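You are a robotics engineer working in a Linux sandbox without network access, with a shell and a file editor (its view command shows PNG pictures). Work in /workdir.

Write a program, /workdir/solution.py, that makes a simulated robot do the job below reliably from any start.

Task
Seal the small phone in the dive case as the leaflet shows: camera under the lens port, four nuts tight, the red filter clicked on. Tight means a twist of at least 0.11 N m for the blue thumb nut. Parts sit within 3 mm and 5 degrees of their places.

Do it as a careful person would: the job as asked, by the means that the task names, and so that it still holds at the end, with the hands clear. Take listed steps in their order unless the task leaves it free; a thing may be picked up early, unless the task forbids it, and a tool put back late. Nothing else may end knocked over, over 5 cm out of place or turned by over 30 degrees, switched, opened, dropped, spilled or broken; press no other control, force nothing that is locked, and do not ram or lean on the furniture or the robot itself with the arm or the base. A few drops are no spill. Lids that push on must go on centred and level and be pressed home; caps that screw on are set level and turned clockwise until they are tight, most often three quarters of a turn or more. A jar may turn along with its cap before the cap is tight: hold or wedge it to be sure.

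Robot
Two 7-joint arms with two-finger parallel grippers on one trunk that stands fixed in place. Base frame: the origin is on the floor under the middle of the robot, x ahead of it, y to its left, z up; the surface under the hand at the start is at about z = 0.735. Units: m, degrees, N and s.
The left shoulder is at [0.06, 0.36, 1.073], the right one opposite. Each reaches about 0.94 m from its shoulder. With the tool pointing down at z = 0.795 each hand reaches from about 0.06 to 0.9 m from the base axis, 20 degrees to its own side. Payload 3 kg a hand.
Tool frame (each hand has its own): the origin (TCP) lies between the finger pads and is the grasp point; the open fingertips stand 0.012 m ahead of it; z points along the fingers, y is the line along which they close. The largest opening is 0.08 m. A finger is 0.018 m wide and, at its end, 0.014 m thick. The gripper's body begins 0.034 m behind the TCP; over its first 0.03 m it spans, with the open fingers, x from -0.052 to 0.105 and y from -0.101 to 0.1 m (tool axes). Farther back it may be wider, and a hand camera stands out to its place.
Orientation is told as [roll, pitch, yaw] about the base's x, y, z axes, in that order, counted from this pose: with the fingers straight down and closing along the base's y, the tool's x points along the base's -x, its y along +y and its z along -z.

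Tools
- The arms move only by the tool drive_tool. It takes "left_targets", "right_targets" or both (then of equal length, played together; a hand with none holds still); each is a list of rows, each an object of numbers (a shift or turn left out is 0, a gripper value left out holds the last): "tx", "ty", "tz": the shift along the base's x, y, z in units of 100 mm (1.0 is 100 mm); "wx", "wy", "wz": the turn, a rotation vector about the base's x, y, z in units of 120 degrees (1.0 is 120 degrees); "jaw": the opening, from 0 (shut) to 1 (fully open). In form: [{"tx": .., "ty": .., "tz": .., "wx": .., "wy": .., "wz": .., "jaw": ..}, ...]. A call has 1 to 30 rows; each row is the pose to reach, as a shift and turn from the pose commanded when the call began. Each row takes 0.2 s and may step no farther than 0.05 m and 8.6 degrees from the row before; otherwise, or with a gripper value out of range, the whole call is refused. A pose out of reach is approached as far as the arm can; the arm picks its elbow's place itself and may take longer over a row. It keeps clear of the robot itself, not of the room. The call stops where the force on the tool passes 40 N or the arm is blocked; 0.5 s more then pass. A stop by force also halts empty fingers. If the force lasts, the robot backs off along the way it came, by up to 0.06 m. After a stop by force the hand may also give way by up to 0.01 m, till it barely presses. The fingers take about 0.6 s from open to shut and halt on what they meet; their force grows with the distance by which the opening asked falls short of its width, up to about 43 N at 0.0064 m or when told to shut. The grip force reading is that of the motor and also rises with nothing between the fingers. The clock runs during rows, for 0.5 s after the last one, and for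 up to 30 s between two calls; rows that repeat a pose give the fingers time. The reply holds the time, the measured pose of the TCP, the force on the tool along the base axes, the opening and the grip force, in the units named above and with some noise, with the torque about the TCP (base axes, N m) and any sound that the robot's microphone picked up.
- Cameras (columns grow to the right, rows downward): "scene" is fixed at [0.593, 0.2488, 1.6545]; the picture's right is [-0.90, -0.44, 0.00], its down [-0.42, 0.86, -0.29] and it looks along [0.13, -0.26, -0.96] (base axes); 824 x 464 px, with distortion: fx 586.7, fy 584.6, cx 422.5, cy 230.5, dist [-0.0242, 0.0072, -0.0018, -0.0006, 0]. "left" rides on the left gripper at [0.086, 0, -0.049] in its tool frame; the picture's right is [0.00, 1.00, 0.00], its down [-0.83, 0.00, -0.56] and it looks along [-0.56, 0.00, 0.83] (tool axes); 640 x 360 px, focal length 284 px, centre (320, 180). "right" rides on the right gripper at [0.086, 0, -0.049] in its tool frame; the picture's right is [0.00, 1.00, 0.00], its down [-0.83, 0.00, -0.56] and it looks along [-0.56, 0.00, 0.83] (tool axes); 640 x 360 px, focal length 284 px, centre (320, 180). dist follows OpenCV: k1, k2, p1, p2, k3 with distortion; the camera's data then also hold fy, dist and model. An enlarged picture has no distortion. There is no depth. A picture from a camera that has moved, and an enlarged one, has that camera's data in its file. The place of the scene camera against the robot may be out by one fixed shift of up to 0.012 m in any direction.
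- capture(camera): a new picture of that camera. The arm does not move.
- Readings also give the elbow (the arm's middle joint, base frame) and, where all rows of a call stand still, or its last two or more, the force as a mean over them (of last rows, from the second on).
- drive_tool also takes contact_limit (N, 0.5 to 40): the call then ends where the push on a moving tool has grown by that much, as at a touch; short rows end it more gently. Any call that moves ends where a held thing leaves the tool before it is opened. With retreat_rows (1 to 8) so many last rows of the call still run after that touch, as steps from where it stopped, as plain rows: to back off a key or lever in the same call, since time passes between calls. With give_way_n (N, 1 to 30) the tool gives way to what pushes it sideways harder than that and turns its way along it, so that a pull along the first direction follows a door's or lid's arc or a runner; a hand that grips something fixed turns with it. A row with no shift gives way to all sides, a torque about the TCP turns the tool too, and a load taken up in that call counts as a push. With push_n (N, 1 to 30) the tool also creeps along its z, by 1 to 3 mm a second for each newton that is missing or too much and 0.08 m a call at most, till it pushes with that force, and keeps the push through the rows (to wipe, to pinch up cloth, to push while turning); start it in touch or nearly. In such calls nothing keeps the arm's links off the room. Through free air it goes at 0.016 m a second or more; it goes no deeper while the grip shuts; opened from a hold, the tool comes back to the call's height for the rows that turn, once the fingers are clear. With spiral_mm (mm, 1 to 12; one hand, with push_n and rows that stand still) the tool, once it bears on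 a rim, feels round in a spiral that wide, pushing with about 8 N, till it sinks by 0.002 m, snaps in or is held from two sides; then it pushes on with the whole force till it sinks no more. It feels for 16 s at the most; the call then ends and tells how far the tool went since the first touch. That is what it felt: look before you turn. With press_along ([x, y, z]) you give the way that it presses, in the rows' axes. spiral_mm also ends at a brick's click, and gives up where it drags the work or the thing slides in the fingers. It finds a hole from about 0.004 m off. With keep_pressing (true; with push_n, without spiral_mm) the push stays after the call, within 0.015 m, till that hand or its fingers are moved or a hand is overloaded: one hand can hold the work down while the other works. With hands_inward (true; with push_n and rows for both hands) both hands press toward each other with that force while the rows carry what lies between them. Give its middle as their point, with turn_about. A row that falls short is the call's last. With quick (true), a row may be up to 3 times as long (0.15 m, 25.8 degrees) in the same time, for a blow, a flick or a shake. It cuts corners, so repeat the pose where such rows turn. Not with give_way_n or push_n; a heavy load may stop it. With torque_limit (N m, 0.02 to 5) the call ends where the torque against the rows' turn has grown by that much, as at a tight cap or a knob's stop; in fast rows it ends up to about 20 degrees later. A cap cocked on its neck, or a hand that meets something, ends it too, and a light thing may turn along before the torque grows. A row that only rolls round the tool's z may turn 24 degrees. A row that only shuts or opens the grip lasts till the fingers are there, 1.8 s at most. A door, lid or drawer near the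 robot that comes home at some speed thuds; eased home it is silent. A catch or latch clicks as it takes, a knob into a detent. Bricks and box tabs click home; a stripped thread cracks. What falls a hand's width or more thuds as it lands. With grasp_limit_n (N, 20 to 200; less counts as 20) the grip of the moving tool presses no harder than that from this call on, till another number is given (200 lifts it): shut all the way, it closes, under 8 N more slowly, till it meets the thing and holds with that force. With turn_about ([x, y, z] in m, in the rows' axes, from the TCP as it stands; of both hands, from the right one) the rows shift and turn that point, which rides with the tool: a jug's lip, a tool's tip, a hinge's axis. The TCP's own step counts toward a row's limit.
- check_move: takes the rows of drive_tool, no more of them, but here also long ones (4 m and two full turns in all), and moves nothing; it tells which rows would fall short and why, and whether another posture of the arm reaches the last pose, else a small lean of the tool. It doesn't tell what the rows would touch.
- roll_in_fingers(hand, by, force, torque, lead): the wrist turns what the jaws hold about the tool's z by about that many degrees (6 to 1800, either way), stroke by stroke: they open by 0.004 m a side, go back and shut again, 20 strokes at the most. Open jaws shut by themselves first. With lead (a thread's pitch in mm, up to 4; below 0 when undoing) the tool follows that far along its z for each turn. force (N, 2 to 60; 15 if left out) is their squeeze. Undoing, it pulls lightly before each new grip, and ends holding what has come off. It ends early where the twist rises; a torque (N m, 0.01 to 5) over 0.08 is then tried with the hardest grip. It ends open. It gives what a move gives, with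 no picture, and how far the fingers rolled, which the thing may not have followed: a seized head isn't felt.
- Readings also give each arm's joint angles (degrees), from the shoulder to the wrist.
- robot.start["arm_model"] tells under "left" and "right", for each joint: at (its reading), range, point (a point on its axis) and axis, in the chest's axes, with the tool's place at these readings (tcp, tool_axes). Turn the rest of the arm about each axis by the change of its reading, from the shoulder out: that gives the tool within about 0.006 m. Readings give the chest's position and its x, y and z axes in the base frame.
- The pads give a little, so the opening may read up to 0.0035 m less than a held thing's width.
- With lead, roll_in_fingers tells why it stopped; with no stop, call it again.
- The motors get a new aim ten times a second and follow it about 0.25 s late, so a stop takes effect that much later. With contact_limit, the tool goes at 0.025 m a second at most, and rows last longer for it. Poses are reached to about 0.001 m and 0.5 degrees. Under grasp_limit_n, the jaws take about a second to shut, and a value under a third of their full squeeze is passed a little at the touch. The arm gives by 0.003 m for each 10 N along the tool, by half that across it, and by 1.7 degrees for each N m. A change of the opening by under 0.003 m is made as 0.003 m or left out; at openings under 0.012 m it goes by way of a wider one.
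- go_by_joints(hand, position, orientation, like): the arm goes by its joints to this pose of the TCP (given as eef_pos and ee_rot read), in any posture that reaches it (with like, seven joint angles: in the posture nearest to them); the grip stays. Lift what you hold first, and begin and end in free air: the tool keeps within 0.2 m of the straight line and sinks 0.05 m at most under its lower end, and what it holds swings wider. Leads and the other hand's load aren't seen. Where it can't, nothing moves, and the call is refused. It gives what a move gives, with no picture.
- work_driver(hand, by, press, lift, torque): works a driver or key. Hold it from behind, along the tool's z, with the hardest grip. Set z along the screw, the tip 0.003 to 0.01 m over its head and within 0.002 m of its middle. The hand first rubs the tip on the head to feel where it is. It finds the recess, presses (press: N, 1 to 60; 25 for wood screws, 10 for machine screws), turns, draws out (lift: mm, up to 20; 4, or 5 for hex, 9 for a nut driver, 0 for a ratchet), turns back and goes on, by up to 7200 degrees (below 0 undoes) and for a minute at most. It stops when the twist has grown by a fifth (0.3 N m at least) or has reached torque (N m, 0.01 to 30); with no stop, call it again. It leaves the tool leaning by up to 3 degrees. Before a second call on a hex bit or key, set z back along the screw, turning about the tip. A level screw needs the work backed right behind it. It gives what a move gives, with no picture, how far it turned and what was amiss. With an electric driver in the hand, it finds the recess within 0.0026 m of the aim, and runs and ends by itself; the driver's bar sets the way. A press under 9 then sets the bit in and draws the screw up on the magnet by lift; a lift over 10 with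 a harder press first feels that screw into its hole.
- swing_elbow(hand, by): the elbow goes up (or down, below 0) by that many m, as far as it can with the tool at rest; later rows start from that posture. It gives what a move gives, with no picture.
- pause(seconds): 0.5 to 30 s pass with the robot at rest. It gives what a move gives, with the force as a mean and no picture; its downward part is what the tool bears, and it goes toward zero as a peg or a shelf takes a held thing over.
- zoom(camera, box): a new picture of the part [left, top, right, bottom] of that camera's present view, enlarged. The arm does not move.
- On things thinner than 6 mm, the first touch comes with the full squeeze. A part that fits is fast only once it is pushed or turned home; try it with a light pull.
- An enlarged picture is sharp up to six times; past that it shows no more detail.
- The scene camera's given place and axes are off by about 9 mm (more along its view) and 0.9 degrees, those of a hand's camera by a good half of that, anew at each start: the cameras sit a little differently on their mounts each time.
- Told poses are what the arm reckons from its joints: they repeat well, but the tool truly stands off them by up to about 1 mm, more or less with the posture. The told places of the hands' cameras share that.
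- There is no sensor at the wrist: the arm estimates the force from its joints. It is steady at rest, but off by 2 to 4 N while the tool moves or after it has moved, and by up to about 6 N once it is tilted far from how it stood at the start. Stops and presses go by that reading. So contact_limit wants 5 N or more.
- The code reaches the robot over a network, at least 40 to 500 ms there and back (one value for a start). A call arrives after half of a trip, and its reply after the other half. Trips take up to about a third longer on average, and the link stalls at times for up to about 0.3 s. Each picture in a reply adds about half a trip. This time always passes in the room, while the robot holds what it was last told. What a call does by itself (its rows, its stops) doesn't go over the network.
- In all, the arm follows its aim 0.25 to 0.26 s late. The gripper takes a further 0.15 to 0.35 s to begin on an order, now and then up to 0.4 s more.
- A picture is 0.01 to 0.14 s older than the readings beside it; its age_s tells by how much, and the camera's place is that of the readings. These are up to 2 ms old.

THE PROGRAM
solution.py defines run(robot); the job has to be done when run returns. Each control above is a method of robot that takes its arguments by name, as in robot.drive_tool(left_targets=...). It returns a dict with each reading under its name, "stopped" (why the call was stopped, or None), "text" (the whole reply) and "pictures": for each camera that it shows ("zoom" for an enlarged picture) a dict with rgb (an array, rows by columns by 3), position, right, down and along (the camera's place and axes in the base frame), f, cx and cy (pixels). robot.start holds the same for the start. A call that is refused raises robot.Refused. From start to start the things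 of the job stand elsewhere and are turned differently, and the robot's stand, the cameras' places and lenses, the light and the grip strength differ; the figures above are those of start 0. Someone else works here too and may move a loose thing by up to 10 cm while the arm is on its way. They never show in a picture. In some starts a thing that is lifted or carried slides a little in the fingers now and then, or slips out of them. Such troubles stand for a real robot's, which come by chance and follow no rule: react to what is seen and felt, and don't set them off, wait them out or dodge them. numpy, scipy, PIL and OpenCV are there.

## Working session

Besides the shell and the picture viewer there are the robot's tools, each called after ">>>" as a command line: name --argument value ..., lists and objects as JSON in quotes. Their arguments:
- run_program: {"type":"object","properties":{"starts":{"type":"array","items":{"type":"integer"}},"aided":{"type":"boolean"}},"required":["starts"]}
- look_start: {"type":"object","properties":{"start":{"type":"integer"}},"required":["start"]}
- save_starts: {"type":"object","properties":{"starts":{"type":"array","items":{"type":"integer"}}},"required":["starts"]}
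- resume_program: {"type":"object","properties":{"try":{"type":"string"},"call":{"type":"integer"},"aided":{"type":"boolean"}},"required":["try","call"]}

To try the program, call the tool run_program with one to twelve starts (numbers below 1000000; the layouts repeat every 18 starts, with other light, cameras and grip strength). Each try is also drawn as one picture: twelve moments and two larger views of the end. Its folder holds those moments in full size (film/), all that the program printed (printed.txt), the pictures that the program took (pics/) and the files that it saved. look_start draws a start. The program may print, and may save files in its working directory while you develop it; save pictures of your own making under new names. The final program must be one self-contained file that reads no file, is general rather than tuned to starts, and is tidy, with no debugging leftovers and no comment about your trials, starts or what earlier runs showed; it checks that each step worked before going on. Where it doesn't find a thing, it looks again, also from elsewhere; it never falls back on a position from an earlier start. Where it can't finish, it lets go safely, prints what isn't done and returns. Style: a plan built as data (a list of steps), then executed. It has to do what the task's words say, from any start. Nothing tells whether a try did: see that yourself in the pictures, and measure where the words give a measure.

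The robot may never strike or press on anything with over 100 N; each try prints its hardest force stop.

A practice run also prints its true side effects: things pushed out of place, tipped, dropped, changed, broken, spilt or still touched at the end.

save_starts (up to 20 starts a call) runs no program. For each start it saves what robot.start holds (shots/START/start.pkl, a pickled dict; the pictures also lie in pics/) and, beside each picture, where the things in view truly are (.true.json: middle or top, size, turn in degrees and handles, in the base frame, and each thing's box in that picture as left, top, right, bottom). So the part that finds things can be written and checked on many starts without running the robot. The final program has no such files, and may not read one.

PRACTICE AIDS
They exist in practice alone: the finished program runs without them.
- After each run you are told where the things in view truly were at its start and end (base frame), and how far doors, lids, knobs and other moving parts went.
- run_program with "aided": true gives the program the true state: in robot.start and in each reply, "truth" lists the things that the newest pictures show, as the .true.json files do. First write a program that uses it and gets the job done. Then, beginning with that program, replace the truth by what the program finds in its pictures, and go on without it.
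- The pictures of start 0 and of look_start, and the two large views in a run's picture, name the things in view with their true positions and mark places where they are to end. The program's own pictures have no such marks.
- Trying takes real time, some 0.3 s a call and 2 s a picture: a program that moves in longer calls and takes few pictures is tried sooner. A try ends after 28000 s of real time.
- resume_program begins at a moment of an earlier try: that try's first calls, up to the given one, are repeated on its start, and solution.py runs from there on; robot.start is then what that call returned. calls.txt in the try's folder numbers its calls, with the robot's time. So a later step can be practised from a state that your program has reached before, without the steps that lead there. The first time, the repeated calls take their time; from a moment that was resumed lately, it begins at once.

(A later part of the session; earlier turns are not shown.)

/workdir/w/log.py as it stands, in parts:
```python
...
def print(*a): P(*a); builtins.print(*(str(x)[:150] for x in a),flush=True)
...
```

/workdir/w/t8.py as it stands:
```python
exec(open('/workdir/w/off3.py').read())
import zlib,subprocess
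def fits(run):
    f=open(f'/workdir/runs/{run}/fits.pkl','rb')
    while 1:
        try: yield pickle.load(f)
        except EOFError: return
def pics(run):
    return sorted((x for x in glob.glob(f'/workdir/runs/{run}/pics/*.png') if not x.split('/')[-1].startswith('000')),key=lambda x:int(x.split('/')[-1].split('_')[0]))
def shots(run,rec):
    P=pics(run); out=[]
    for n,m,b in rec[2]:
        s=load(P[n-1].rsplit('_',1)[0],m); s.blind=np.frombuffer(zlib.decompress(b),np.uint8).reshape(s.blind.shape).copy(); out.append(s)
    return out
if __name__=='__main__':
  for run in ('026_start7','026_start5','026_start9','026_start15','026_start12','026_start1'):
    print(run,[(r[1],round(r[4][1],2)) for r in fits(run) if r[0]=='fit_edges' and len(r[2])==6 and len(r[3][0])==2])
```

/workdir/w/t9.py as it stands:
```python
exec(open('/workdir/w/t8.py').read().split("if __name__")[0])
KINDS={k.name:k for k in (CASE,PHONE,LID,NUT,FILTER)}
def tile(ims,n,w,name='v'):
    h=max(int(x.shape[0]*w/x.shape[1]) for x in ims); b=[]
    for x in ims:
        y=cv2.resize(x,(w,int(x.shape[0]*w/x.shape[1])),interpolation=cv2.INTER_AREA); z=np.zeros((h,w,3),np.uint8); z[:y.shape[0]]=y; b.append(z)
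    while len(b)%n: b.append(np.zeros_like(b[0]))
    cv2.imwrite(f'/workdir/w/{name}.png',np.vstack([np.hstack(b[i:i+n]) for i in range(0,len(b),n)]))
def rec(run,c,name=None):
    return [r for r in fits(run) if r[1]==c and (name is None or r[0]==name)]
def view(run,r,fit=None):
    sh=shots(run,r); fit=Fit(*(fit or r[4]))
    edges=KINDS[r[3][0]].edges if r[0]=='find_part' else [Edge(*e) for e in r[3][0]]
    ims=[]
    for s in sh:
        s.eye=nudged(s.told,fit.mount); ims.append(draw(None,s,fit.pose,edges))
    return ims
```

>>> run_program --starts '[37,40,41,42,43,44,45,46,47,48,51,56]'

```text
start 37: the program ran to its end; ended at 2103 s after 1067 calls; force stops 0; side effects: none; picture: runs/036_start37/film.png
truly, at the start (base frame, m): dive housing middle [0.749, -0.045, 0.756], turned -89.0 degrees; small teal phone middle [0.764, 0.064, 0.745], turned -75.0 degrees; clear housing lid middle [0.755, -0.267, 0.75], turned -167.0 degrees; blue thumb nut middle [0.691, 0.165, 0.746], turned -104.0 degrees; blue thumb nut middle [0.803, 0.214, 0.746], turned -12.0 degrees; blue thumb nut middle [0.61, 0.018, 0.746], turned 9.0 degrees; blue thumb nut middle [0.888, 0.057, 0.743], turned 82.0 degrees; red lens filter middle [0.642, 0.218, 0.746], turned -156.0 degrees; dive case board middle [0.741, -0.046, 0.738], turned -89.0 degrees
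truly, at the end (base frame, m): dive housing middle [0.462, 0.024, 0.75], turned 174.0 degrees; small teal phone middle [0.461, 0.017, 0.743], turned 174.0 degrees; clear housing lid middle [0.461, 0.017, 0.76], turned 173.0 degrees; blue thumb nut middle [0.431, 0.093, 0.761], turned -50.0 degrees; blue thumb nut middle [0.507, 0.085, 0.761], turned -142.0 degrees; blue thumb nut middle [0.491, -0.06, 0.761], turned -160.0 degrees; blue thumb nut middle [0.415, -0.052, 0.761], turned -71.0 degrees; red lens filter middle [0.456, -0.027, 0.764], turned -164.0 degrees
Setback at 'put the lid on, port over the camera': the lid does not sit in its place
Setback at 'set nut 2 on its stud': the nut slipped out of the fingers
Setback at 'set nut 2 on its stud': the nut is not seen where it should be
Setback at 'set nut 4 on its stud': the nut slipped out of the fingers
Done: the phone is sealed in, four nuts are tight and the filter is clicked on.

start 40: the program ran to its end; ended at 1597 s after 702 calls; force stops 0; side effects: none; picture: runs/036_start40/film.png
truly, at the start (base frame, m): dive housing middle [0.629, -0.085, 0.756], turned 100.0 degrees; small teal phone middle [0.696, 0.067, 0.745], turned -91.0 degrees; clear housing lid middle [0.638, -0.3, 0.75], turned -91.0 degrees; blue thumb nut middle [0.556, 0.183, 0.746], turned 50.0 degrees; blue thumb nut middle [0.644, 0.012, 0.746], turned 34.0 degrees; blue thumb nut middle [0.693, 0.166, 0.746], turned 15.0 degrees; blue thumb nut middle [0.803, 0.124, 0.746], turned 158.0 degrees; red lens filter middle [0.55, 0.06, 0.747], turned 28.0 degrees; dive case board middle [0.679, -0.063, 0.738], turned -91.0 degrees
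truly, at the end (base frame, m): dive housing middle [0.423, -0.001, 0.75], turned 172.0 degrees; small teal phone middle [0.423, -0.008, 0.743], turned 172.0 degrees; clear housing lid middle [0.423, -0.009, 0.76], turned 172.0 degrees; blue thumb nut middle [0.395, 0.069, 0.761], turned 169.0 degrees; blue thumb nut middle [0.45, -0.086, 0.761], turned -106.0 degrees; blue thumb nut middle [0.47, 0.059, 0.761], turned -123.0 degrees; blue thumb nut middle [0.374, -0.075, 0.761], turned 106.0 degrees; red lens filter middle [0.417, -0.052, 0.764], turned 85.0 degrees
Setback at 'set nut 2 on its stud': the nut slipped out of the fingers
Done: the phone is sealed in, four nuts are tight and the filter is clicked on.

start 41: the program ran to its end; ended at 1736 s after 684 calls; force stops 0; side effects: none; picture: runs/036_start41/film.png
truly, at the start (base frame, m): dive housing middle [0.791, -0.051, 0.756], turned -13.0 degrees; small teal phone middle [0.776, 0.137, 0.745], turned 98.0 degrees; clear housing lid middle [0.671, -0.236, 0.75], turned -115.0 degrees; blue thumb nut middle [0.774, 0.262, 0.744], turned 123.0 degrees; blue thumb nut middle [0.609, 0.028, 0.746], turned -48.0 degrees; blue thumb nut middle [0.596, -0.027, 0.746], turned -156.0 degrees; blue thumb nut middle [0.84, 0.215, 0.746], turned -145.0 degrees; red lens filter middle [0.616, 0.161, 0.747], turned 59.0 degrees; dive case board middle [0.723, -0.005, 0.738], turned -92.0 degrees
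truly, at the end (base frame, m): dive housing middle [0.442, 0.004, 0.75], turned -178.0 degrees; small teal phone middle [0.443, -0.003, 0.743], turned -178.0 degrees; clear housing lid middle [0.443, -0.003, 0.76], turned -178.0 degrees; blue thumb nut middle [0.478, 0.07, 0.761], turned 59.0 degrees; blue thumb nut middle [0.402, 0.068, 0.761], turned 26.0 degrees; blue thumb nut middle [0.483, -0.076, 0.761], turned -114.0 degrees; blue thumb nut middle [0.407, -0.078, 0.761], turned 136.0 degrees; red lens filter middle [0.444, -0.047, 0.764], turned 104.0 degrees
Done: the phone is sealed in, four nuts are tight and the filter is clicked on.

start 42: the program ran to its end; ended at 1672 s after 732 calls; force stops 0; side effects: none; picture: runs/036_start42/film.png
truly, at the start (base frame, m): dive housing middle [0.556, -0.005, 0.756], turned 110.0 degrees; small teal phone middle [0.634, 0.119, 0.745], turned -89.0 degrees; clear housing lid middle [0.615, -0.204, 0.75], turned -21.0 degrees; blue thumb nut middle [0.736, 0.239, 0.746], turned -90.0 degrees; blue thumb nut middle [0.528, 0.158, 0.746], turned -94.0 degrees; blue thumb nut middle [0.575, 0.182, 0.746], turned -145.0 degrees; blue thumb nut middle [0.784, 0.077, 0.74], turned -25.0 degrees; red lens filter middle [0.626, 0.257, 0.746], turned 126.0 degrees; dive case board middle [0.622, -0.012, 0.738], turned -89.0 degrees
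truly, at the end (base frame, m): dive housing middle [0.406, 0.013, 0.75], turned 175.0 degrees; small teal phone middle [0.405, 0.006, 0.743], turned 175.0 degrees; clear housing lid middle [0.406, 0.005, 0.76], turned 175.0 degrees; blue thumb nut middle [0.449, 0.075, 0.761], turned 142.0 degrees; blue thumb nut middle [0.436, -0.071, 0.761], turned -158.0 degrees; blue thumb nut middle [0.374, 0.082, 0.761], turned -99.0 degrees; blue thumb nut middle [0.361, -0.064, 0.761], turned -74.0 degrees; red lens filter middle [0.402, -0.039, 0.764], turned 135.0 degrees
Setback at 'set the filter on the port': the filter is not seen where it should be
Done: the phone is sealed in, four nuts are tight and the filter is clicked on.

start 43: the program ran to its end; ended at 1901 s after 851 calls; force stops 0; side effects: none; picture: runs/036_start43/film.png
truly, at the start (base frame, m): dive housing middle [0.65, -0.011, 0.756], turned -93.0 degrees; small teal phone middle [0.681, 0.141, 0.745], turned 91.0 degrees; clear housing lid middle [0.686, -0.207, 0.75], turned 147.0 degrees; blue thumb nut middle [0.533, 0.072, 0.746], turned 127.0 degrees; blue thumb nut middle [0.512, 0.031, 0.746], turned 70.0 degrees; blue thumb nut middle [0.526, 0.232, 0.746], turned 157.0 degrees; blue thumb nut middle [0.784, 0.01, 0.744], turned -109.0 degrees; red lens filter middle [0.524, 0.163, 0.747], turned 35.0 degrees; dive case board middle [0.642, -0.01, 0.738], turned -93.0 degrees
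truly, at the end (base frame, m): dive housing middle [0.408, -0.001, 0.75], turned 174.0 degrees; small teal phone middle [0.407, -0.009, 0.743], turned 174.0 degrees; clear housing lid middle [0.407, -0.008, 0.76], turned 174.0 degrees; blue thumb nut middle [0.377, 0.068, 0.761], turned -180.0 degrees; blue thumb nut middle [0.437, -0.085, 0.761], turned 22.0 degrees; blue thumb nut middle [0.453, 0.06, 0.761], turned 99.0 degrees; blue thumb nut middle [0.362, -0.077, 0.761], turned -95.0 degrees; red lens filter middle [0.403, -0.052, 0.764], turned 29.0 degrees
Setback at 'put the lid on, port over the camera': the lid does not sit in its place
Setback at 'set nut 4 on its stud': the nut is not seen where it should be
Done: the phone is sealed in, four nuts are tight and the filter is clicked on.

start 44: the program ran to its end; ended at 1842 s after 812 calls; force stops 0; side effects: none; picture: runs/036_start44/film.png
truly, at the start (base frame, m): dive housing middle [0.715, -0.022, 0.756], turned -84.0 degrees; small teal phone middle [0.682, 0.187, 0.745], turned 10.0 degrees; clear housing lid middle [0.663, -0.228, 0.75], turned -166.0 degrees; blue thumb nut middle [0.555, -0.038, 0.746], turned 35.0 degrees; blue thumb nut middle [0.707, 0.075, 0.746], turned 161.0 degrees; blue thumb nut middle [0.573, 0.22, 0.74], turned -124.0 degrees; blue thumb nut middle [0.793, 0.158, 0.74], turned 127.0 degrees; red lens filter middle [0.621, 0.081, 0.747], turned -31.0 degrees; dive case board middle [0.668, -0.067, 0.738], turned -84.0 degrees; dive case leaflet middle [1.001, -0.072, 0.868], turned -95.0 degrees
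truly, at the end (base frame, m): dive housing middle [0.446, 0.006, 0.75], turned 175.0 degrees; small teal phone middle [0.445, -0.002, 0.743], turned 175.0 degrees; clear housing lid middle [0.446, -0.002, 0.76], turned 175.0 degrees; blue thumb nut middle [0.476, -0.078, 0.761], turned 110.0 degrees; blue thumb nut middle [0.49, 0.067, 0.761], turned 8.0 degrees; blue thumb nut middle [0.414, 0.075, 0.761], turned -132.0 degrees; blue thumb nut middle [0.4, -0.071, 0.761], turned 57.0 degrees; red lens filter middle [0.442, -0.046, 0.764], turned 31.0 degrees
Setback at 'put the lid on, port over the camera': the lid does not sit in its place
Done: the phone is sealed in, four nuts are tight and the filter is clicked on.

start 45: the program ran to its end; ended at 682 s after 485 calls; force stops 0; side effects: none; picture: runs/036_start45/film.png
truly, at the start (base frame, m): dive housing middle [0.558, -0.184, 0.756], turned -3.0 degrees; small teal phone middle [0.765, -0.079, 0.745], turned -171.0 degrees; clear housing lid middle [0.72, -0.339, 0.75], turned -147.0 degrees; blue thumb nut middle [0.62, -0.023, 0.746], turned 73.0 degrees; blue thumb nut middle [0.575, 0.062, 0.746], turned 47.0 degrees; blue thumb nut middle [0.614, 0.048, 0.746], turned -16.0 degrees; blue thumb nut middle [0.833, -0.051, 0.744], turned 108.0 degrees; red lens filter middle [0.549, 0.12, 0.745], turned 119.0 degrees; dive case board middle [0.69, -0.145, 0.738], turned -90.0 degrees
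truly, at the end (base frame, m): dive housing middle [0.397, 0.014, 0.75], turned -180.0 degrees; small teal phone middle [0.549, 0.025, 0.749], turned -168.0 degrees; clear housing lid middle [0.72, -0.339, 0.75], turned -147.0 degrees; blue thumb nut middle [0.62, -0.023, 0.746], turned 73.0 degrees; blue thumb nut middle [0.573, 0.063, 0.746], turned 51.0 degrees; blue thumb nut middle [0.614, 0.048, 0.746], turned -16.0 degrees; blue thumb nut middle [0.833, -0.051, 0.744], turned 109.0 degrees; red lens filter middle [0.549, 0.12, 0.745], turned 119.0 degrees; short pink lead middle [0.568, 0.639, 0.737]; dive case board middle [0.69, -0.145, 0.738], turned -90.0 degrees; narrow pink plug middle [0.652, 0.619, 0.739], turned -90.0 degrees
Setback at 'bring the housing within reach of both hands': the housing slipped out of the fingers
Setback at 'lay the phone in, camera at the port's end': the phone slipped out of the fingers
Setback at 'lay the phone in, camera at the port's end': no hand can grasp the phone
Setback at 'lay the phone in, camera at the port's end': no hand can grasp the phone
Setback at 'lay the phone in, camera at the port's end': no hand can grasp the phone
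Setback at 'lay the phone in, camera at the port's end': no hand can grasp the phone
Setback at 'lay the phone in, camera at the port's end': no hand can grasp the phone
Setback at 'lay the phone in, camera at the port's end': no hand can grasp the phone
Setback at 'lay the phone in, camera at the port's end': no hand can grasp the phone
Not done: lay the phone in, camera at the port's end; put the lid on, port over the camera; set nut 1 on its stud; screw nut 1 down; set nut 2 on its

start 46: the program ran to its end; ended at 1772 s after 791 calls; force stops 0; side effects: none; picture: runs/036_start46/film.png
truly, at the start (base frame, m): dive housing middle [0.669, 0.018, 0.756], turned -108.0 degrees; small teal phone middle [0.604, 0.168, 0.745], turned 105.0 degrees; clear housing lid middle [0.608, -0.169, 0.75], turned -139.0 degrees; blue thumb nut middle [0.536, -0.011, 0.746], turned 121.0 degrees; blue thumb nut middle [0.744, 0.233, 0.746], turned -35.0 degrees; blue thumb nut middle [0.675, 0.237, 0.746], turned -32.0 degrees; blue thumb nut middle [0.783, 0.183, 0.743], turned 119.0 degrees; red lens filter middle [0.496, 0.176, 0.745], turned -81.0 degrees; dive case board middle [0.64, 0.005, 0.738], turned -90.0 degrees
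truly, at the end (base frame, m): dive housing middle [0.427, 0.005, 0.75], turned 174.0 degrees; small teal phone middle [0.426, -0.003, 0.743], turned 174.0 degrees; clear housing lid middle [0.426, -0.002, 0.76], turned 174.0 degrees; blue thumb nut middle [0.456, -0.079, 0.761], turned -158.0 degrees; blue thumb nut middle [0.472, 0.066, 0.761], turned -173.0 degrees; blue thumb nut middle [0.396, 0.074, 0.761], turned -50.0 degrees; blue thumb nut middle [0.38, -0.071, 0.761], turned 17.0 degrees; red lens filter middle [0.422, -0.046, 0.764], turned -176.0 degrees
Setback at 'set nut 2 on its stud': the nut slipped out of the fingers
Setback at 'set nut 2 on its stud': the nut slipped out of the fingers
Done: the phone is sealed in, four nuts are tight and the filter is clicked on.

start 47: the program ran to its end; ended at 1565 s after 651 calls; force stops 0; side effects: none; picture: runs/036_start47/film.png
truly, at the start (base frame, m): dive housing middle [0.634, -0.093, 0.756], turned -91.0 degrees; small teal phone middle [0.625, 0.008, 0.745], turned 99.0 degrees; clear housing lid middle [0.661, -0.265, 0.75], turned 58.0 degrees; blue thumb nut middle [0.52, 0.123, 0.746], turned -114.0 degrees; blue thumb nut middle [0.57, 0.167, 0.746], turned 124.0 degrees; blue thumb nut middle [0.745, 0.145, 0.746], turned 106.0 degrees; blue thumb nut middle [0.743, -0.016, 0.746], turned -52.0 degrees; red lens filter middle [0.502, 0.057, 0.747], turned 114.0 degrees; dive case board middle [0.626, -0.093, 0.738], turned -91.0 degrees; dive case leaflet middle [0.927, -0.01, 0.868], turned -87.0 degrees
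truly, at the end (base frame, m): dive housing middle [0.396, 0.001, 0.75], turned 172.0 degrees; small teal phone middle [0.394, -0.007, 0.743], turned 173.0 degrees; clear housing lid middle [0.395, -0.006, 0.76], turned 172.0 degrees; blue thumb nut middle [0.423, -0.084, 0.761], turned -174.0 degrees; blue thumb nut middle [0.367, 0.071, 0.761], turned 154.0 degrees; blue thumb nut middle [0.442, 0.061, 0.761], turned -43.0 degrees; blue thumb nut middle [0.348, -0.074, 0.761], turned -28.0 degrees; red lens filter middle [0.389, -0.05, 0.764], turned 30.0 degrees; dive case board middle [0.626, -0.093, 0.738], turned -91.0 degrees
Done: the phone is sealed in, four nuts are tight and the filter is clicked on.

start 48: the program ran to its end; ended at 1786 s after 824 calls; force stops 0; side effects: none; picture: runs/036_start48/film.png
truly, at the start (base frame, m): dive housing middle [0.553, 0.008, 0.756], turned 55.0 degrees; small teal phone middle [0.544, 0.221, 0.745], turned -174.0 degrees; clear housing lid middle [0.63, -0.189, 0.75], turned -173.0 degrees; blue thumb nut middle [0.705, 0.013, 0.746], turned 20.0 degrees; blue thumb nut middle [0.642, 0.201, 0.746], turned -121.0 degrees; blue thumb nut middle [0.774, 0.275, 0.743], turned -4.0 degrees; blue thumb nut middle [0.778, 0.03, 0.74], turned 172.0 degrees; red lens filter middle [0.67, 0.258, 0.747], turned -15.0 degrees; dive case board middle [0.629, 0.01, 0.738], turned -93.0 degrees
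truly, at the end (base frame, m): dive housing middle [0.416, -0.008, 0.75], turned 174.0 degrees; small teal phone middle [0.415, -0.016, 0.743], turned 175.0 degrees; clear housing lid middle [0.415, -0.015, 0.76], turned 174.0 degrees; blue thumb nut middle [0.446, -0.092, 0.761], turned -172.0 degrees; blue thumb nut middle [0.385, 0.061, 0.761], turned -110.0 degrees; blue thumb nut middle [0.37, -0.085, 0.761], turned 167.0 degrees; blue thumb nut middle [0.46, 0.053, 0.761], turned 27.0 degrees; red lens filter middle [0.411, -0.059, 0.764], turned -51.0 degrees
Done: the phone is sealed in, four nuts are tight and the filter is clicked on.

start 51: the program ran to its end; ended at 1622 s after 699 calls; force stops 0; side effects: none; picture: runs/036_start51/film.png
truly, at the start (base frame, m): dive housing middle [0.694, -0.185, 0.756], turned 116.0 degrees; small teal phone middle [0.774, 0.081, 0.745], turned 86.0 degrees; clear housing lid middle [0.647, -0.385, 0.75], turned -27.0 degrees; blue thumb nut middle [0.59, 0.014, 0.746], turned 163.0 degrees; blue thumb nut middle [0.546, 0.002, 0.74], turned -130.0 degrees; blue thumb nut middle [0.705, -0.001, 0.746], turned -5.0 degrees; blue thumb nut middle [0.821, -0.044, 0.746], turned -114.0 degrees; red lens filter middle [0.648, -0.046, 0.747], turned -96.0 degrees; dive case board middle [0.693, -0.183, 0.738], turned -91.0 degrees
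truly, at the end (base frame, m): dive housing middle [0.426, 0.008, 0.75], turned 178.0 degrees; small teal phone middle [0.426, 0.001, 0.743], turned 177.0 degrees; clear housing lid middle [0.426, 0.0, 0.76], turned 178.0 degrees; blue thumb nut middle [0.391, 0.075, 0.761], turned 103.0 degrees; blue thumb nut middle [0.461, -0.075, 0.761], turned -171.0 degrees; blue thumb nut middle [0.467, 0.071, 0.761], turned 131.0 degrees; blue thumb nut middle [0.385, -0.071, 0.761], turned 177.0 degrees; red lens filter middle [0.424, -0.044, 0.764], turned -159.0 degrees; short pink lead middle [0.568, 0.639, 0.737]; dive case board middle [0.693, -0.183, 0.738], turned -91.0 degrees
Done: the phone is sealed in, four nuts are tight and the filter is clicked on.

start 56: the program ran to its end; ended at 1799 s after 816 calls; force stops 0; side effects: none; picture: runs/036_start56/film.png
truly, at the start (base frame, m): dive housing middle [0.638, 0.125, 0.756], turned -93.0 degrees; small teal phone middle [0.678, 0.31, 0.745], turned 148.0 degrees; clear housing lid middle [0.574, -0.109, 0.75], turned 43.0 degrees; blue thumb nut middle [0.587, 0.203, 0.746], turned -178.0 degrees; blue thumb nut middle [0.584, 0.322, 0.746], turned 0.0 degrees; blue thumb nut middle [0.496, 0.307, 0.743], turned -63.0 degrees; blue thumb nut middle [0.771, 0.265, 0.746], turned 95.0 degrees; red lens filter middle [0.498, 0.237, 0.747], turned 172.0 degrees; dive case board middle [0.631, 0.125, 0.738], turned -93.0 degrees; dive case leaflet middle [0.921, -0.022, 0.868], turned -93.0 degrees
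truly, at the end (base frame, m): dive housing middle [0.384, -0.011, 0.75], turned 173.0 degrees; small teal phone middle [0.383, -0.019, 0.743], turned 173.0 degrees; clear housing lid middle [0.383, -0.019, 0.76], turned 173.0 degrees; blue thumb nut middle [0.411, -0.096, 0.761], turned 21.0 degrees; blue thumb nut middle [0.43, 0.049, 0.761], turned -51.0 degrees; blue thumb nut middle [0.354, 0.058, 0.761], turned -158.0 degrees; blue thumb nut middle [0.336, -0.087, 0.761], turned 62.0 degrees; red lens filter middle [0.378, -0.062, 0.764], turned 76.0 degrees; dive case board middle [0.631, 0.125, 0.738], turned -93.0 degrees
Setback at 'set nut 2 on its stud': no hand can grasp the nut
Setback at 'set nut 2 on its stud': no hand can grasp the nut
Done: the phone is sealed in, four nuts are tight and the filter is clicked on.
```

```bash
cd /workdir && for s in 37 43 44; do echo start $s; awk '/== 6 /,/== 7 /' runs/036_start$s/log.txt | grep -E "measured|fit lid|feel|press" | cut -c1-130 | head -14; done; grep -h "measured lid" runs/035*/log.txt | cut -c22-100; echo; awk '/== 5 /,0' runs/036_start45/log.txt | cut -c1-210 | head -16;  grep -B3 "no hand" runs/036_start56/log.txt | cut -c1-220
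```

```text
start 37
[  246.0 c204 p58]   fit lid q 1.00 [ 754.8 -267.   740.8] yaw -77.1 tilt 1.1 | d [  5.8 -24.1  -0.9] 
[  252.1 c210 p59]   fit lid q 1.00 [ 754.4 -267.   740.3] yaw -77.2 tilt 0.2 | d [-0.4 -0.  -0.5] 
[  257.5 c213 p59]    feel right 16.0 short 0.0 F [ 0.2 -0.1 -0.6] gap 0.0281
[  265.5 c219 p60]   fit lid q 1.00 [469.3  13.  780.4] yaw -89.9 tilt 0.5 | d [-0.4 -0.1  0.4] 
[  271.6 c223 p61]    feel right 20.0 short 0.0 F [-1.4 -0.4  4.9] gap 0.0155
[  283.6 c234 p65]   fit lid q 0.86 [470.3  13.2 751.1] yaw -90.2 tilt 3.7 | d [1.  0.2 0. ] 
[  283.6 c234 p65]   measured lid [ 0.1  1.1 16.4] yaw -0.1 tilt 3.7
[  293.4 c241 p67]   fit lid q 1.00 [469.8  13.5 752.2] yaw -89.7 tilt 0.2 | d [-0.5  0.3  1.1] 
[  301.2 c248 p68]   fit lid q 1.00 [469.5  13.2 750.2] yaw -90.1 tilt 0.1 | d [-0.3 -0.3 -2. ] 
[  305.6 c250 p68]    feel right 16.0 short 0.0 F [ 1.2  1.4 -0.1] gap 0.0277
[  312.3 c256 p69]   fit lid q 1.00 [469.3  12.9 778.8] yaw -90.1 tilt 0.4 | d [-0.1 -0.5  0.2] 
[  317.2 c259 p70]    feel right 20.0 short 0.0 F [-0.8 -0.2  1.6] gap 0.0155
[  327.9 c270 p74]   fit lid q 1.00 [470.   13.4 751. ] yaw -90.2 tilt 2.2 | d [0.5 0.8 0.1] 
[  327.9 c270 p74]   measured lid [-0.2  0.8 16.4] yaw -0.1 tilt 2.2
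start 43
[  262.4 c201 p58]   fit lid q 0.99 [ 687.  -207.8  741.6] yaw -123.4 tilt 1.2 | d [-11.7 -20.6   0.6] 
[  267.9 c207 p59]   fit lid q 1.00 [ 687.  -207.3  741.3] yaw -123.4 tilt 0.0 | d [-0.   0.4 -0.3] 
[  272.6 c209 p59]    feel right 16.0 short 0.0 F [-0.8 -0.8  2.7] gap 0.0281
[  280.7 c215 p60]   fit lid q 1.00 [412.8  -1.1 779.6] yaw -89.9 tilt 0.3 | d [-0.  -0.4  0.2] 
[  286.1 c218 p61]    feel right 20.0 short 0.0 F [-3.7 -0.9 10. ] gap 0.0156
[  298.1 c229 p65]   fit lid q 0.95 [413.8  -2.2 751.9] yaw -90.1 tilt 2.5 | d [ 1.  -0.   0.1] 
[  298.1 c229 p65]   measured lid [ 0.3  0.8 16.3] yaw 0.1 tilt 2.5
[  306.5 c235 p67]   fit lid q 0.90 [413.9  -2.3 751.9] yaw -90.1 tilt 3.2 | d [ 0.1 -0.1 -0. ] 
[  311.9 c241 p68]   fit lid q 1.00 [413.8  -2.1 751.4] yaw -90.2 tilt 3.1 | d [-0.1  0.2 -0.5] 
[  316.6 c243 p68]    feel right 16.0 short 0.0 F [0.4 1.2 1.2] gap 0.0275
[  323.6 c249 p69]   fit lid q 1.00 [412.9  -2.2 779.9] yaw -90.0 tilt 0.6 | d [-0.  -0.3  0.2] 
[  329.0 c252 p70]    feel right 20.0 short 0.0 F [-1.4  0.7  4.1] gap 0.0156
[  340.6 c263 p74]   fit lid q 0.87 [413.6  -2.1 751.8] yaw -90.2 tilt 2.8 | d [0.7 0.2 0. ] 
[  340.6 c263 p74]   measured lid [ 0.   0.8 16.6] yaw -0.0 tilt 2.8
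start 44
[  318.3 c227 p61]   fit lid q 1.00 [ 664.1 -226.8  741.2] yaw -76.0 tilt 1.0 | d [  7.1 -22.3   0.5] 
[  324.9 c233 p62]   fit lid q 1.00 [ 663.4 -226.8  741.9] yaw -75.9 tilt 0.2 | d [-0.7 -0.   0.6] 
[  329.6 c235 p62]    feel right 16.0 short 0.0 F [-0.6  2.  -0.9] gap 0.0271
[  337.8 c241 p63]   fit lid q 1.00 [451.5   0.6 780.3] yaw -90.7 tilt 0.0 | d [0.2 0.1 0.7] 
[  343.3 c244 p64]    feel right 20.0 short 1.9 F [-2.1  2.6 -0.8] gap 0.0154
[  354.8 c255 p68]   fit lid q 0.87 [452.3   0.6 751.7] yaw -90.7 tilt 3.2 | d [ 1.   0.3 -0.1] 
[  354.8 c255 p68]   measured lid [-0.   0.8 16.6] yaw -0.0 tilt 3.2
[  365.2 c262 p70]   fit lid q 1.00 [450.9  -0.5 751.8] yaw -90.4 tilt 0.5 | d [-1.4 -1.   0.1] 
[  373.0 c269 p71]   fit lid q 1.00 [451.5   0.5 751.1] yaw -90.6 tilt 0.0 | d [ 0.5  1.  -0.7] 
[  377.7 c271 p71]    feel right 16.0 short 0.0 F [ 0.   1.7 -1.8] gap 0.0274
[  384.6 c277 p72]   fit lid q 0.95 [452.    0.  780.1] yaw -90.6 tilt 0.3 | d [ 0.  -0.1  0.4] 
[  390.1 c280 p73]    feel right 20.0 short 0.0 F [-1.5  3.3  1.7] gap 0.0154
[  402.0 c291 p77]   fit lid q 0.92 [452.5   0.6 751.4] yaw -90.6 tilt 2.4 | d [ 1.1  0.5 -0.7] 
[  402.0 c291 p77]   measured lid [ 0.2  1.  16.5] yaw 0.1 tilt 2.4
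measured lid [ 0.3  0.6 16.3] yaw -0.0 tilt 0.4
measured lid [-0.3  0.6 16.1] yaw -0.1 tilt 1.0
measured lid [-0.2  0.7 16.4] yaw 0.2 tilt 1.9
measured lid [-0.2  1.3 16. ] yaw -0.0 tilt 2.2
measured lid [-0.3  1.1 16.2] yaw -0.0 tilt 0.4
measured lid [ 0.1  0.3 16.3] yaw 0.1 tilt 0.4
measured lid [ 0.7  0.7 16.2] yaw -0.2 tilt 0.6
measured lid [-0.1  0.5 16.1] yaw -0.2 tilt 1.1
measured lid [-0.2  0.7 16.3] yaw -0.2 tilt 0.6
measured lid [-0.3  0.3 16.4] yaw -0.1 tilt 0.2
measured lid [-0.1 -0.  16.3] yaw 0.2 tilt 0.6
measured lid [ 0.2 -0.  16.2] yaw -0.2 tilt 0.3

[  287.0 c210 p60] == 5 lay the phone in, camera at the port's end  (real 150 s, table 735.6)
[  295.8 c217 p62]   fit phone q 1.00 [764.  -78.4 741.1] yaw -80.9 tilt 0.2 | d [ 1.8 -0.4 -3. ] 
[  302.8 c223 p63]   fit phone q 0.92 [764.1 -78.9 741.3] yaw -80.9 tilt 0.0 | d [ 0.2 -0.5  0.2] 
[  307.7 c225 p63]    feel right 16.0 short 0.0 F [1.5 0.2 1.4] gap 0.0681
[  311.5 c227 p63]   grasp phone right cost 2.4 final True lean 0 yaw 99 stretch 0.679 open 68 gap 55.2 grip 31.6 held [ 0.2  0.  16.4] 0
[  315.5 c229 p63]    go_by_joints ['stopped (right hand): the held thing left the tool; the commanded pose is now the measured one']
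[  315.5 c229 p63]    glide right [396.2   7.1 814. ] yaw -90.0 tilt 0.0 [ 35.2  34.2   2.4 110.2  -2.   35.  -55. ] [ 12. -15.  -2.  27.   2. -12.  13.] low 802 err 159.6 t 2.2 real 1.2
[  315.5 c229 p63] Setback at 'lay the phone in, camera at the port's end': the phone slipped out of the fingers
[  344.8 c252 p71]   board q 0.89
[  344.8 c252 p71]   board [ 688.7 -144.1  735.6] yaw -0.1 tilt 0.0 | housing [396.   7.]; phone [549.  26.]; lid [ 706. -317.]; nut [620. -22.]; nut [614.  49.]; nut [830. -49.]; nut [577.  65.]; filter [548. 
[  355.6 c259 p73]   fit housing q 0.92 [397.6   7.  735.1] yaw -89.9 tilt 0.1 | d [1.4 0.2 0. ] 
[  363.7 c265 p75]   fit phone q 1.00 [551.   25.5 744.4] yaw -77.5 tilt 19.9 | d [ 1.8 -0.3  2.8] 
[  363.7 c265 p75] Setback at 'lay the phone in, camera at the port's end': no hand can grasp the phone
[  395.6 c288 p83]   board q 0.88
[  395.6 c288 p83]   board [ 688.8 -144.2  735.6] yaw -0.0 tilt 0.0 | housing [398.   7.]; phone [549.  25.]; lid [ 706. -318.]; nut [614.  49.]; nut [620. -22.]; nut [829. -50.]; nut [576.  65.]; filter [548. 
[  406.2 c295 p85]   fit housing q 0.89 [397.5   7.2 735. ] yaw -89.9 tilt 0.1 | d [-0.   0.2 -0.1] 
[  556.2 c340 p83]    check: right hand would fall short: row 1 (row 1: the arm would meet the other arm; short by 0.091 m and 4.0 degrees; no clear posture reaches the last pose from here; it does with the tool turned b
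[  556.2 c341 p83]    check: right hand would fall short: row 1 (row 1: joint 7 at its end (1 is at the shoulder); short by 0.229 m and 58.0 degrees; no clear posture reaches the last pose from here; it does with the too
[  556.2 c342 p83]    check: right hand would fall short: row 1 (row 1: the arm would meet the other arm; short by 0.094 m and 4.0 degrees; no clear posture reaches the last pose from here; it does with the tool turned b
[  556.2 c344 p83] Setback at 'set nut 2 on its stud': no hand can grasp the nut
--
[  613.0 c415 p95]    check: right hand would fall short: row 1 (row 1: the arm would meet the other arm; short by 0.075 m and 3.0 degrees; no clear posture reaches the last pose from here; it does with the tool turned b
[  613.0 c416 p95]    check: right hand would fall short: row 1 (row 1: the arm would meet the other arm; short by 0.075 m and 3.0 degrees; no clear posture reaches the last pose from here; it does with the tool turned b
[  613.0 c417 p95]    check: right hand would fall short: row 1 (row 1: joint 7 at its end (1 is at the shoulder); short by 0.219 m and 55.0 degrees; no clear posture reaches the last pose from here; it does with the too
[  613.0 c419 p95] Setback at 'set nut 2 on its stud': no hand can grasp the nut
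```

```bash
cd /workdir && cat > w/t20.py <<'E'
exec(open('w/t9.py').read())
ims=[]
for run,c in (('036_start43',229),('036_start44',255)):
    r=rec(run,c,'find_part')[0]; ims+=view(run,r)
r=rec('036_start45',265)[0]; ims+=view('036_start45',r)
tile(ims,2,760)
E
python w/t20.py
```

```text
(no output)
```

View /workdir/w/v.png

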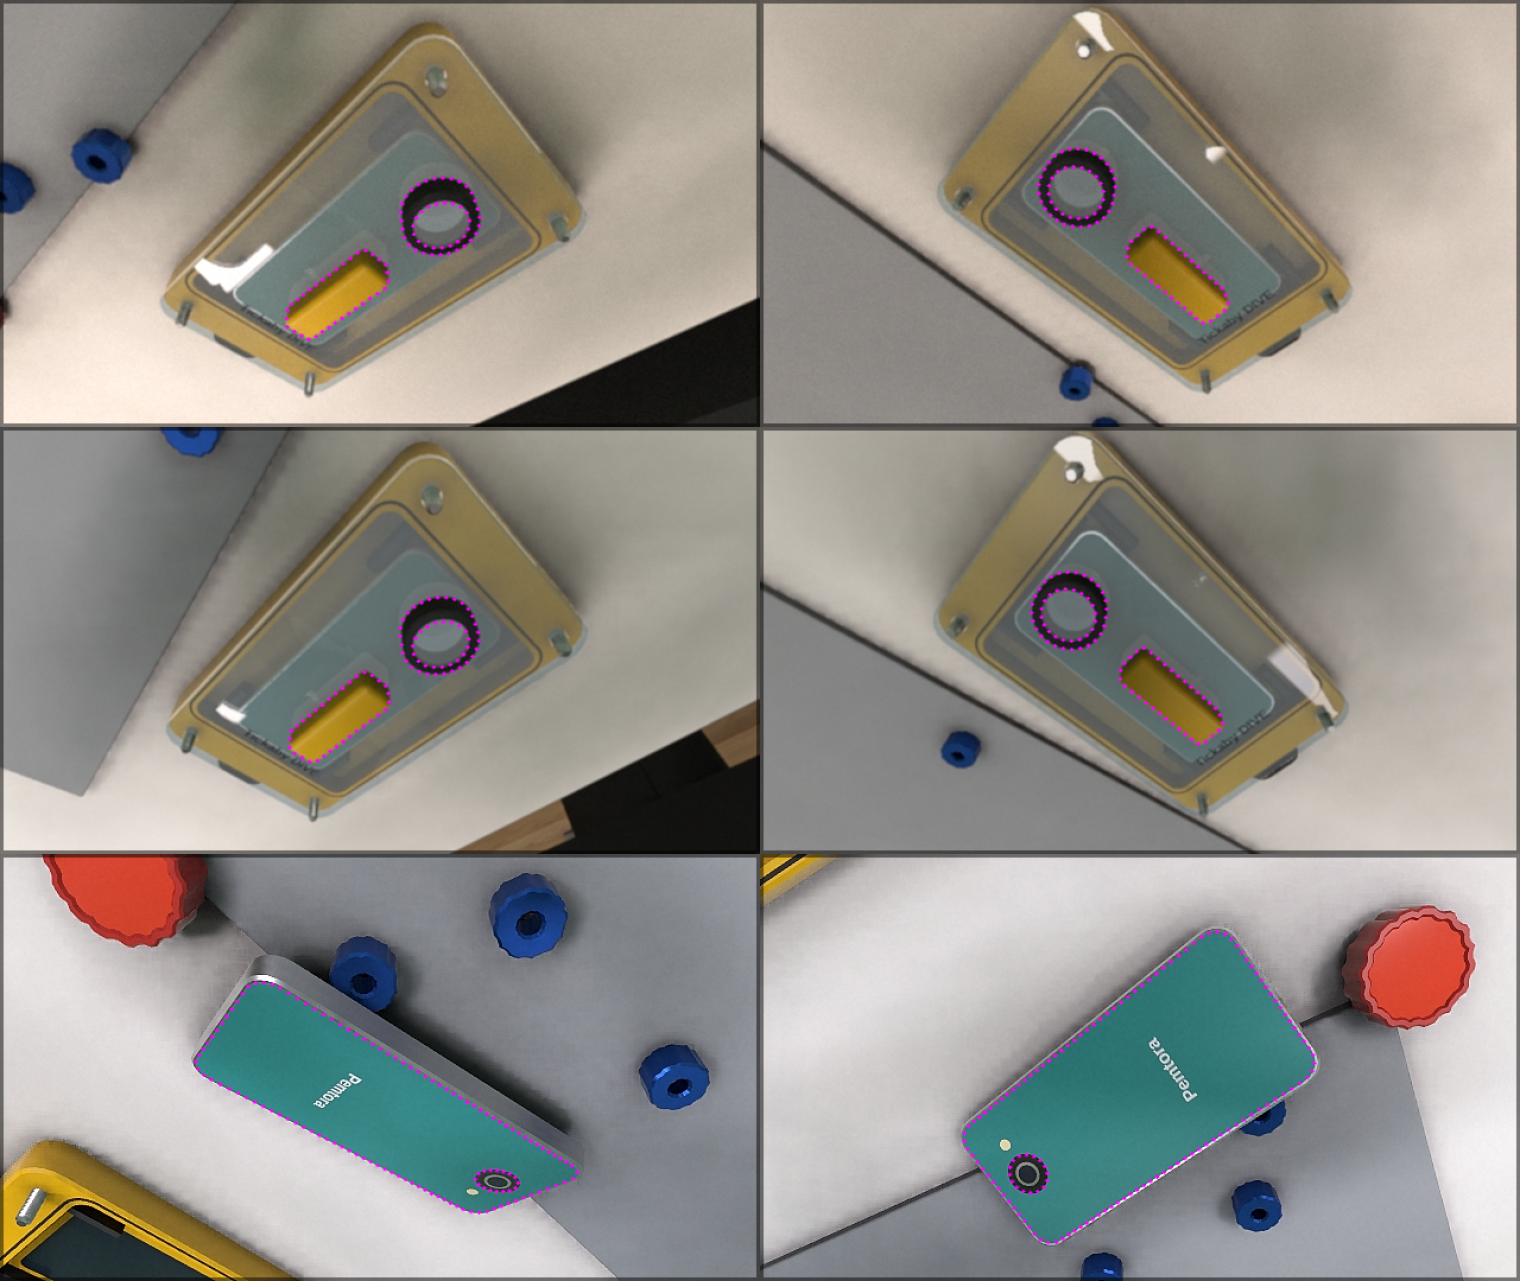

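```bash
cd /workdir && awk '/== 9 /,/== 10 /' runs/036_start56/log.txt | grep -v "check:" | cut -c1-220 | head -24; awk '/== 9 /,/== 10 /' runs/036_start56/log.txt | grep  "check:" | cut -c22-120 | sed 's/short by.*//' | sort | uniq -c; grep -h "check:" runs/03[56]*/log.txt | cut -c22-120 | sed 's/short by.*//;s/^.*check//' | sort | uniq -c; grep -B4 "not seen" runs/036_start{37,42,43}/log.txt | cut -c1-170
```

```text
[  540.2 c296 p81] == 9 set nut 2 on its stud  (real 280 s, table 735.2)
[  551.3 c303 p83]   fit nut q 0.95 [495.2 307.9 743.4] yaw 49.5 tilt 24.6 | d [ 0.2  3.2 -2.9] 
[  556.2 c344 p83] Setback at 'set nut 2 on its stud': no hand can grasp the nut
[  566.5 c345 p83]    glide left [ 420.  360. 1000.] yaw 180.0 tilt 0.0 [  0.5 -27.9  -0.5 158.   -0.6  49.8   0.4] [-0.  0.  1. -0.  1.  0. -0.] low 988 err 0.3 t 10.3 real 0.3
[  588.8 c365 p91]   board q 0.95
[  588.8 c365 p91]   board [630.1 125.3 735.2] yaw -3.0 tilt 0.0 | housing [391. -17.]; phone [391. -17.]; lid [391. -16.]; nut [425. -92.]; nut [771. 266.]; nut [494. 306.]; nut [584. 323.]; filter [498. 238.]
[  597.8 c371 p93]   fit housing q 0.92 [390.8 -16.9 735.1] yaw -93.1 tilt 0.3 | d [-0.   0.1  0.1] 
[  609.0 c378 p95]   fit nut q 0.98 [495.4 308.  743.6] yaw 51.7 tilt 25.2 | d [ 1.   1.5 -3.1] 
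[  613.0 c419 p95] Setback at 'set nut 2 on its stud': no hand can grasp the nut
[  651.4 c442 p103]   board q 0.96
[  651.4 c442 p103]   board [630.2 125.1 735.2] yaw -2.9 tilt 0.0 | housing [391. -17.]; phone [391. -17.]; lid [391. -16.]; nut [425. -92.]; nut [494. 306.]; nut [584. 323.]; nut [771. 265.]; filter [498. 237.]
[  662.1 c448 p105]   fit housing q 0.87 [390.8 -17.  734.9] yaw -93.2 tilt 0.2 | d [ 0.1 -0.1 -0.3] 
[  673.4 c455 p107]   fit nut q 0.97 [495.2 307.5 743.3] yaw -152.2 tilt 21.6 | d [ 0.8  1.4 -3.4] 
[  680.1 c461 p108]   fit nut q 0.95 [494.9 307.9 743.1] yaw -152.3 tilt 21.6 | d [-0.4  0.4 -0.1] 
[  685.0 c463 p108]    feel left 16.0 short 0.0 F [ 0.7  0.9 -2.1] gap 0.03
[  688.3 c465 p108]   grasp nut left cost 0.4 final True lean 22 yaw -4 stretch 0.321 open 30 gap 16.2 grip 26.2 held [-0.1  0.   8.9] 0
[  691.9 c468 p109]   fit nut q 1.00 [356.4  57.9 812. ] yaw -63.3 tilt 2.4 | d [-0.3 -0.3  0.2] 
[  691.9 c469 p110]   fit housing q 0.94 [391.2 -16.4 735.7] yaw -93.3 tilt 0.2 | d [0.3 0.6 0.9] 
[  696.8 c471 p110]    feel left 10.5 short 1.9 F [ 0.2 -0.1 -0.2] gap 0.0162
[  710.0 c482 p114]   fit housing q 0.94 [391.3 -16.2 735.4] yaw -93.3 tilt 0.4 | d [ 0.2  0.2 -0.3] 
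[  710.0 c482 p114]   fit nut q 0.98 [357.5  58.9 766.1] yaw -112.9 tilt 1.3 | d [ 0.1  0.1 -0.6] 
[  710.0 c482 p114]   measured nut [-73.  -38.1  30.6] yaw -19.6 tilt 1.3
[  710.0 c482 p114] == 10 screw nut 2 down  (real 372 s, table 735.2)
     16  check: right hand would fall short: row 1 (row 1: joint 7 at its end (1 is at the shoulder); short
     17  check: right hand would fall short: row 1 (row 1: the arm would meet the other arm; 
      1 : left hand would fall short: row 1 (row 1: the arm would meet the other arm; 
     16 : right hand would fall short: row 1 (row 1: joint 7 at its end (1 is at the shoulder); short
     17 : right hand would fall short: row 1 (row 1: the arm would meet the other arm; 
runs/036_start37/log.txt-[  712.6 c474 p129]   board [741.7 -45.3 735. ] yaw 0.7 tilt 0.0 | housing [468.  12.]; phone [468.  12.]; lid [469.  12.]; nut [503. -63.]; nut 
runs/036_start37/log.txt-[  723.5 c481 p131]   fit housing q 0.98 [468.6  12.1 736. ] yaw -92.7 tilt 0.1 | d [0.3 0.3 1.2] 
runs/036_start37/log.txt-[  731.0 c487 p133]   fit nut q 0.50 [692.7 165.7 747.9] yaw 62.4 tilt 0.9 | d [-0.8  0.7  1.4] 
runs/036_start37/log.txt-[  738.0 c493 p134]   fit nut q 0.00 [692.7 165.7 747.9] yaw 62.4 tilt 0.0 | d [0. 0. 0.] 
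runs/036_start37/log.txt:[  738.0 c493 p134] Setback at 'set nut 2 on its stud': the nut is not seen where it should be
--
runs/036_start42/log.txt-[ 1540.5 c635 p139]   fit filter q 0.63 [626.2 257.1 743.7] yaw -94.9 tilt 0.0 | d [ 0.6  0.1 -0. ] 
runs/036_start42/log.txt-[ 1544.9 c637 p139]    feel left 16.0 short 0.0 F [ 0.5 -0.2  1.6] gap 0.047
runs/036_start42/log.txt-[ 1548.3 c639 p139]   grasp filter left cost 0.9 final True lean 0 yaw 10 stretch 0.500 open 47 gap 35.9 grip 22.4 held [ 0.1  0.  10. ] 0
runs/036_start42/log.txt-[ 1552.3 c642 p140]   fit filter q 0.30 [402.5 -42.2 811. ] yaw -94.5 tilt 1.2 | d [-0.1 -2.9 -1.4] 
runs/036_start42/log.txt:[ 1552.3 c642 p140] Setback at 'set the filter on the port': the filter is not seen where it should be
--
runs/036_start43/log.txt-[ 1177.4 c572 p153]    feel left 24.0 short 4.0 F [-0.2  0.7  0. ] gap 0.0162
runs/036_start43/log.txt-[ 1180.6 c574 p153]   put nut [573.3  -8.9 748.6] yaw 164.0 tilt 15.0 lean 52
runs/036_start43/log.txt-[ 1192.2 c582 p155]   fit nut q 0.97 [572.5 -11.7 746.7] yaw 126.0 tilt 0.4 | d [-0.8 -2.8 -1.8] 
runs/036_start43/log.txt-[ 1199.9 c588 p156]   fit nut q 0.00 [572.5 -11.7 746.7] yaw 126.0 tilt 0.0 | d [0. 0. 0.] 
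runs/036_start43/log.txt:[ 1199.9 c588 p156] Setback at 'set nut 4 on its stud': the nut is not seen where it should be
```

```bash
cd /workdir && cat > w/t20.py <<'E'
exec(open('w/t9.py').read())
ims=[]
for run,c in (('036_start42',642),('036_start42',635),('035_start19',723),('036_start43',588)):
    r=rec(run,c)[0]; ims+=view(run,r)[:1]; print(r[4][1])
tile(ims,2,700)
E
python w/t20.py; grep -h "fit filter" runs/036*/log.txt | awk '$0~/ 81[0-9]\.[0-9]\]/' | cut -c22-120; sed -n '/== 13 /,/== 14 /p' runs/036_start43/log.txt | grep -E "grasp|put |fit nut" | cut -c1-160
```

```text
0.30097087378640774
0.6260869565217392
0.5686274509803921
0.0
  fit filter q 0.80 [455.7 -28.9 812.2] yaw -95.7 tilt 1.2 | d [-0.3 -1.2  0.8] 
 fit filter q 0.84 [443.7 -48.  813.6] yaw -88.5 tilt 0.3 | d [-0.5 -0.3  2.1] 
 fit filter q 0.85 [401.6 -37.  811.4] yaw -95.1 tilt 0.4 | d [0.3 0.6 0.4] 
 fit filter q 0.86 [402.3 -52.  811.4] yaw -95.9 tilt 0.9 | d [-0.2  0.4 -1.2] 
 fit filter q 0.83 [441.9 -46.7 811.9] yaw -94.6 tilt 0.7 | d [-0.1 -0.1 -0.2] 
 fit filter q 0.87 [420.7 -46.5 812.7] yaw -96.2 tilt 0.4 | d [0.6 0.5 0.8] 
 fit filter q 0.86 [388.6 -52.3 813.2] yaw -96.8 tilt 0.1 | d [0.5 0.4 0.4] 
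 fit filter q 0.91 [409.8 -60.5 813.5] yaw -95.3 tilt 0.7 | d [ 0.4 -0.2  1.3] 
 fit filter q 0.86 [424.8 -41.  812.6] yaw 88.3 tilt 1.2 | d [0.8 2.4 0.4] 
 fit filter q 0.90 [377.2 -61.2 811.9] yaw -95.7 tilt 0.4 | d [-0.5 -0.1  0.1] 
[ 1148.4 c555 p152]   fit nut q 0.92 [784.   10.2 744.2] yaw 130.2 tilt 30.9 | d [ 0.7  1.6 -2.5] 
[ 1157.5 c562 p153]   fit nut q 0.94 [784.    9.9 744.1] yaw 130.0 tilt 30.9 | d [ 0.1 -0.3 -0. ] 
[ 1165.3 c566 p153]   grasp nut left cost 8.5 final False lean 37 yaw -181 stretch 0.650 open 30 gap 16.2 grip 24.8 held [-7.3  0.   9.4] 68
[ 1180.6 c574 p153]   put nut [573.3  -8.9 748.6] yaw 164.0 tilt 15.0 lean 52
[ 1192.2 c582 p155]   fit nut q 0.97 [572.5 -11.7 746.7] yaw 126.0 tilt 0.4 | d [-0.8 -2.8 -1.8] 
[ 1199.9 c588 p156]   fit nut q 0.00 [572.5 -11.7 746.7] yaw 126.0 tilt 0.0 | d [0. 0. 0.] 
[ 1247.9 c623 p168]   fit nut q 0.99 [636.3  13.1 746.1] yaw 58.7 tilt 1.0 | d [-1.8  1.8 -0.6] 
[ 1253.2 c629 p169]   fit nut q 0.99 [636.8  13.3 746.1] yaw 58.6 tilt 0.0 | d [0.5 0.1 0. ] 
[ 1262.2 c634 p169]   grasp nut left cost -0.6 final True lean 0 yaw -31 stretch 0.595 open 30 gap 17.2 grip 25.1 held [-0.4  0.   8.4] 0
[ 1265.8 c637 p170]   fit nut q 0.93 [365.4 -68.2 812.3] yaw -20.0 tilt 0.4 | d [0.1 0.4 0.7] 
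[ 1285.0 c651 p175]   fit nut q 0.95 [365.5 -68.3 765.9] yaw 163.8 tilt 1.3 | d [-0.5  0.2 -0.3] 
```

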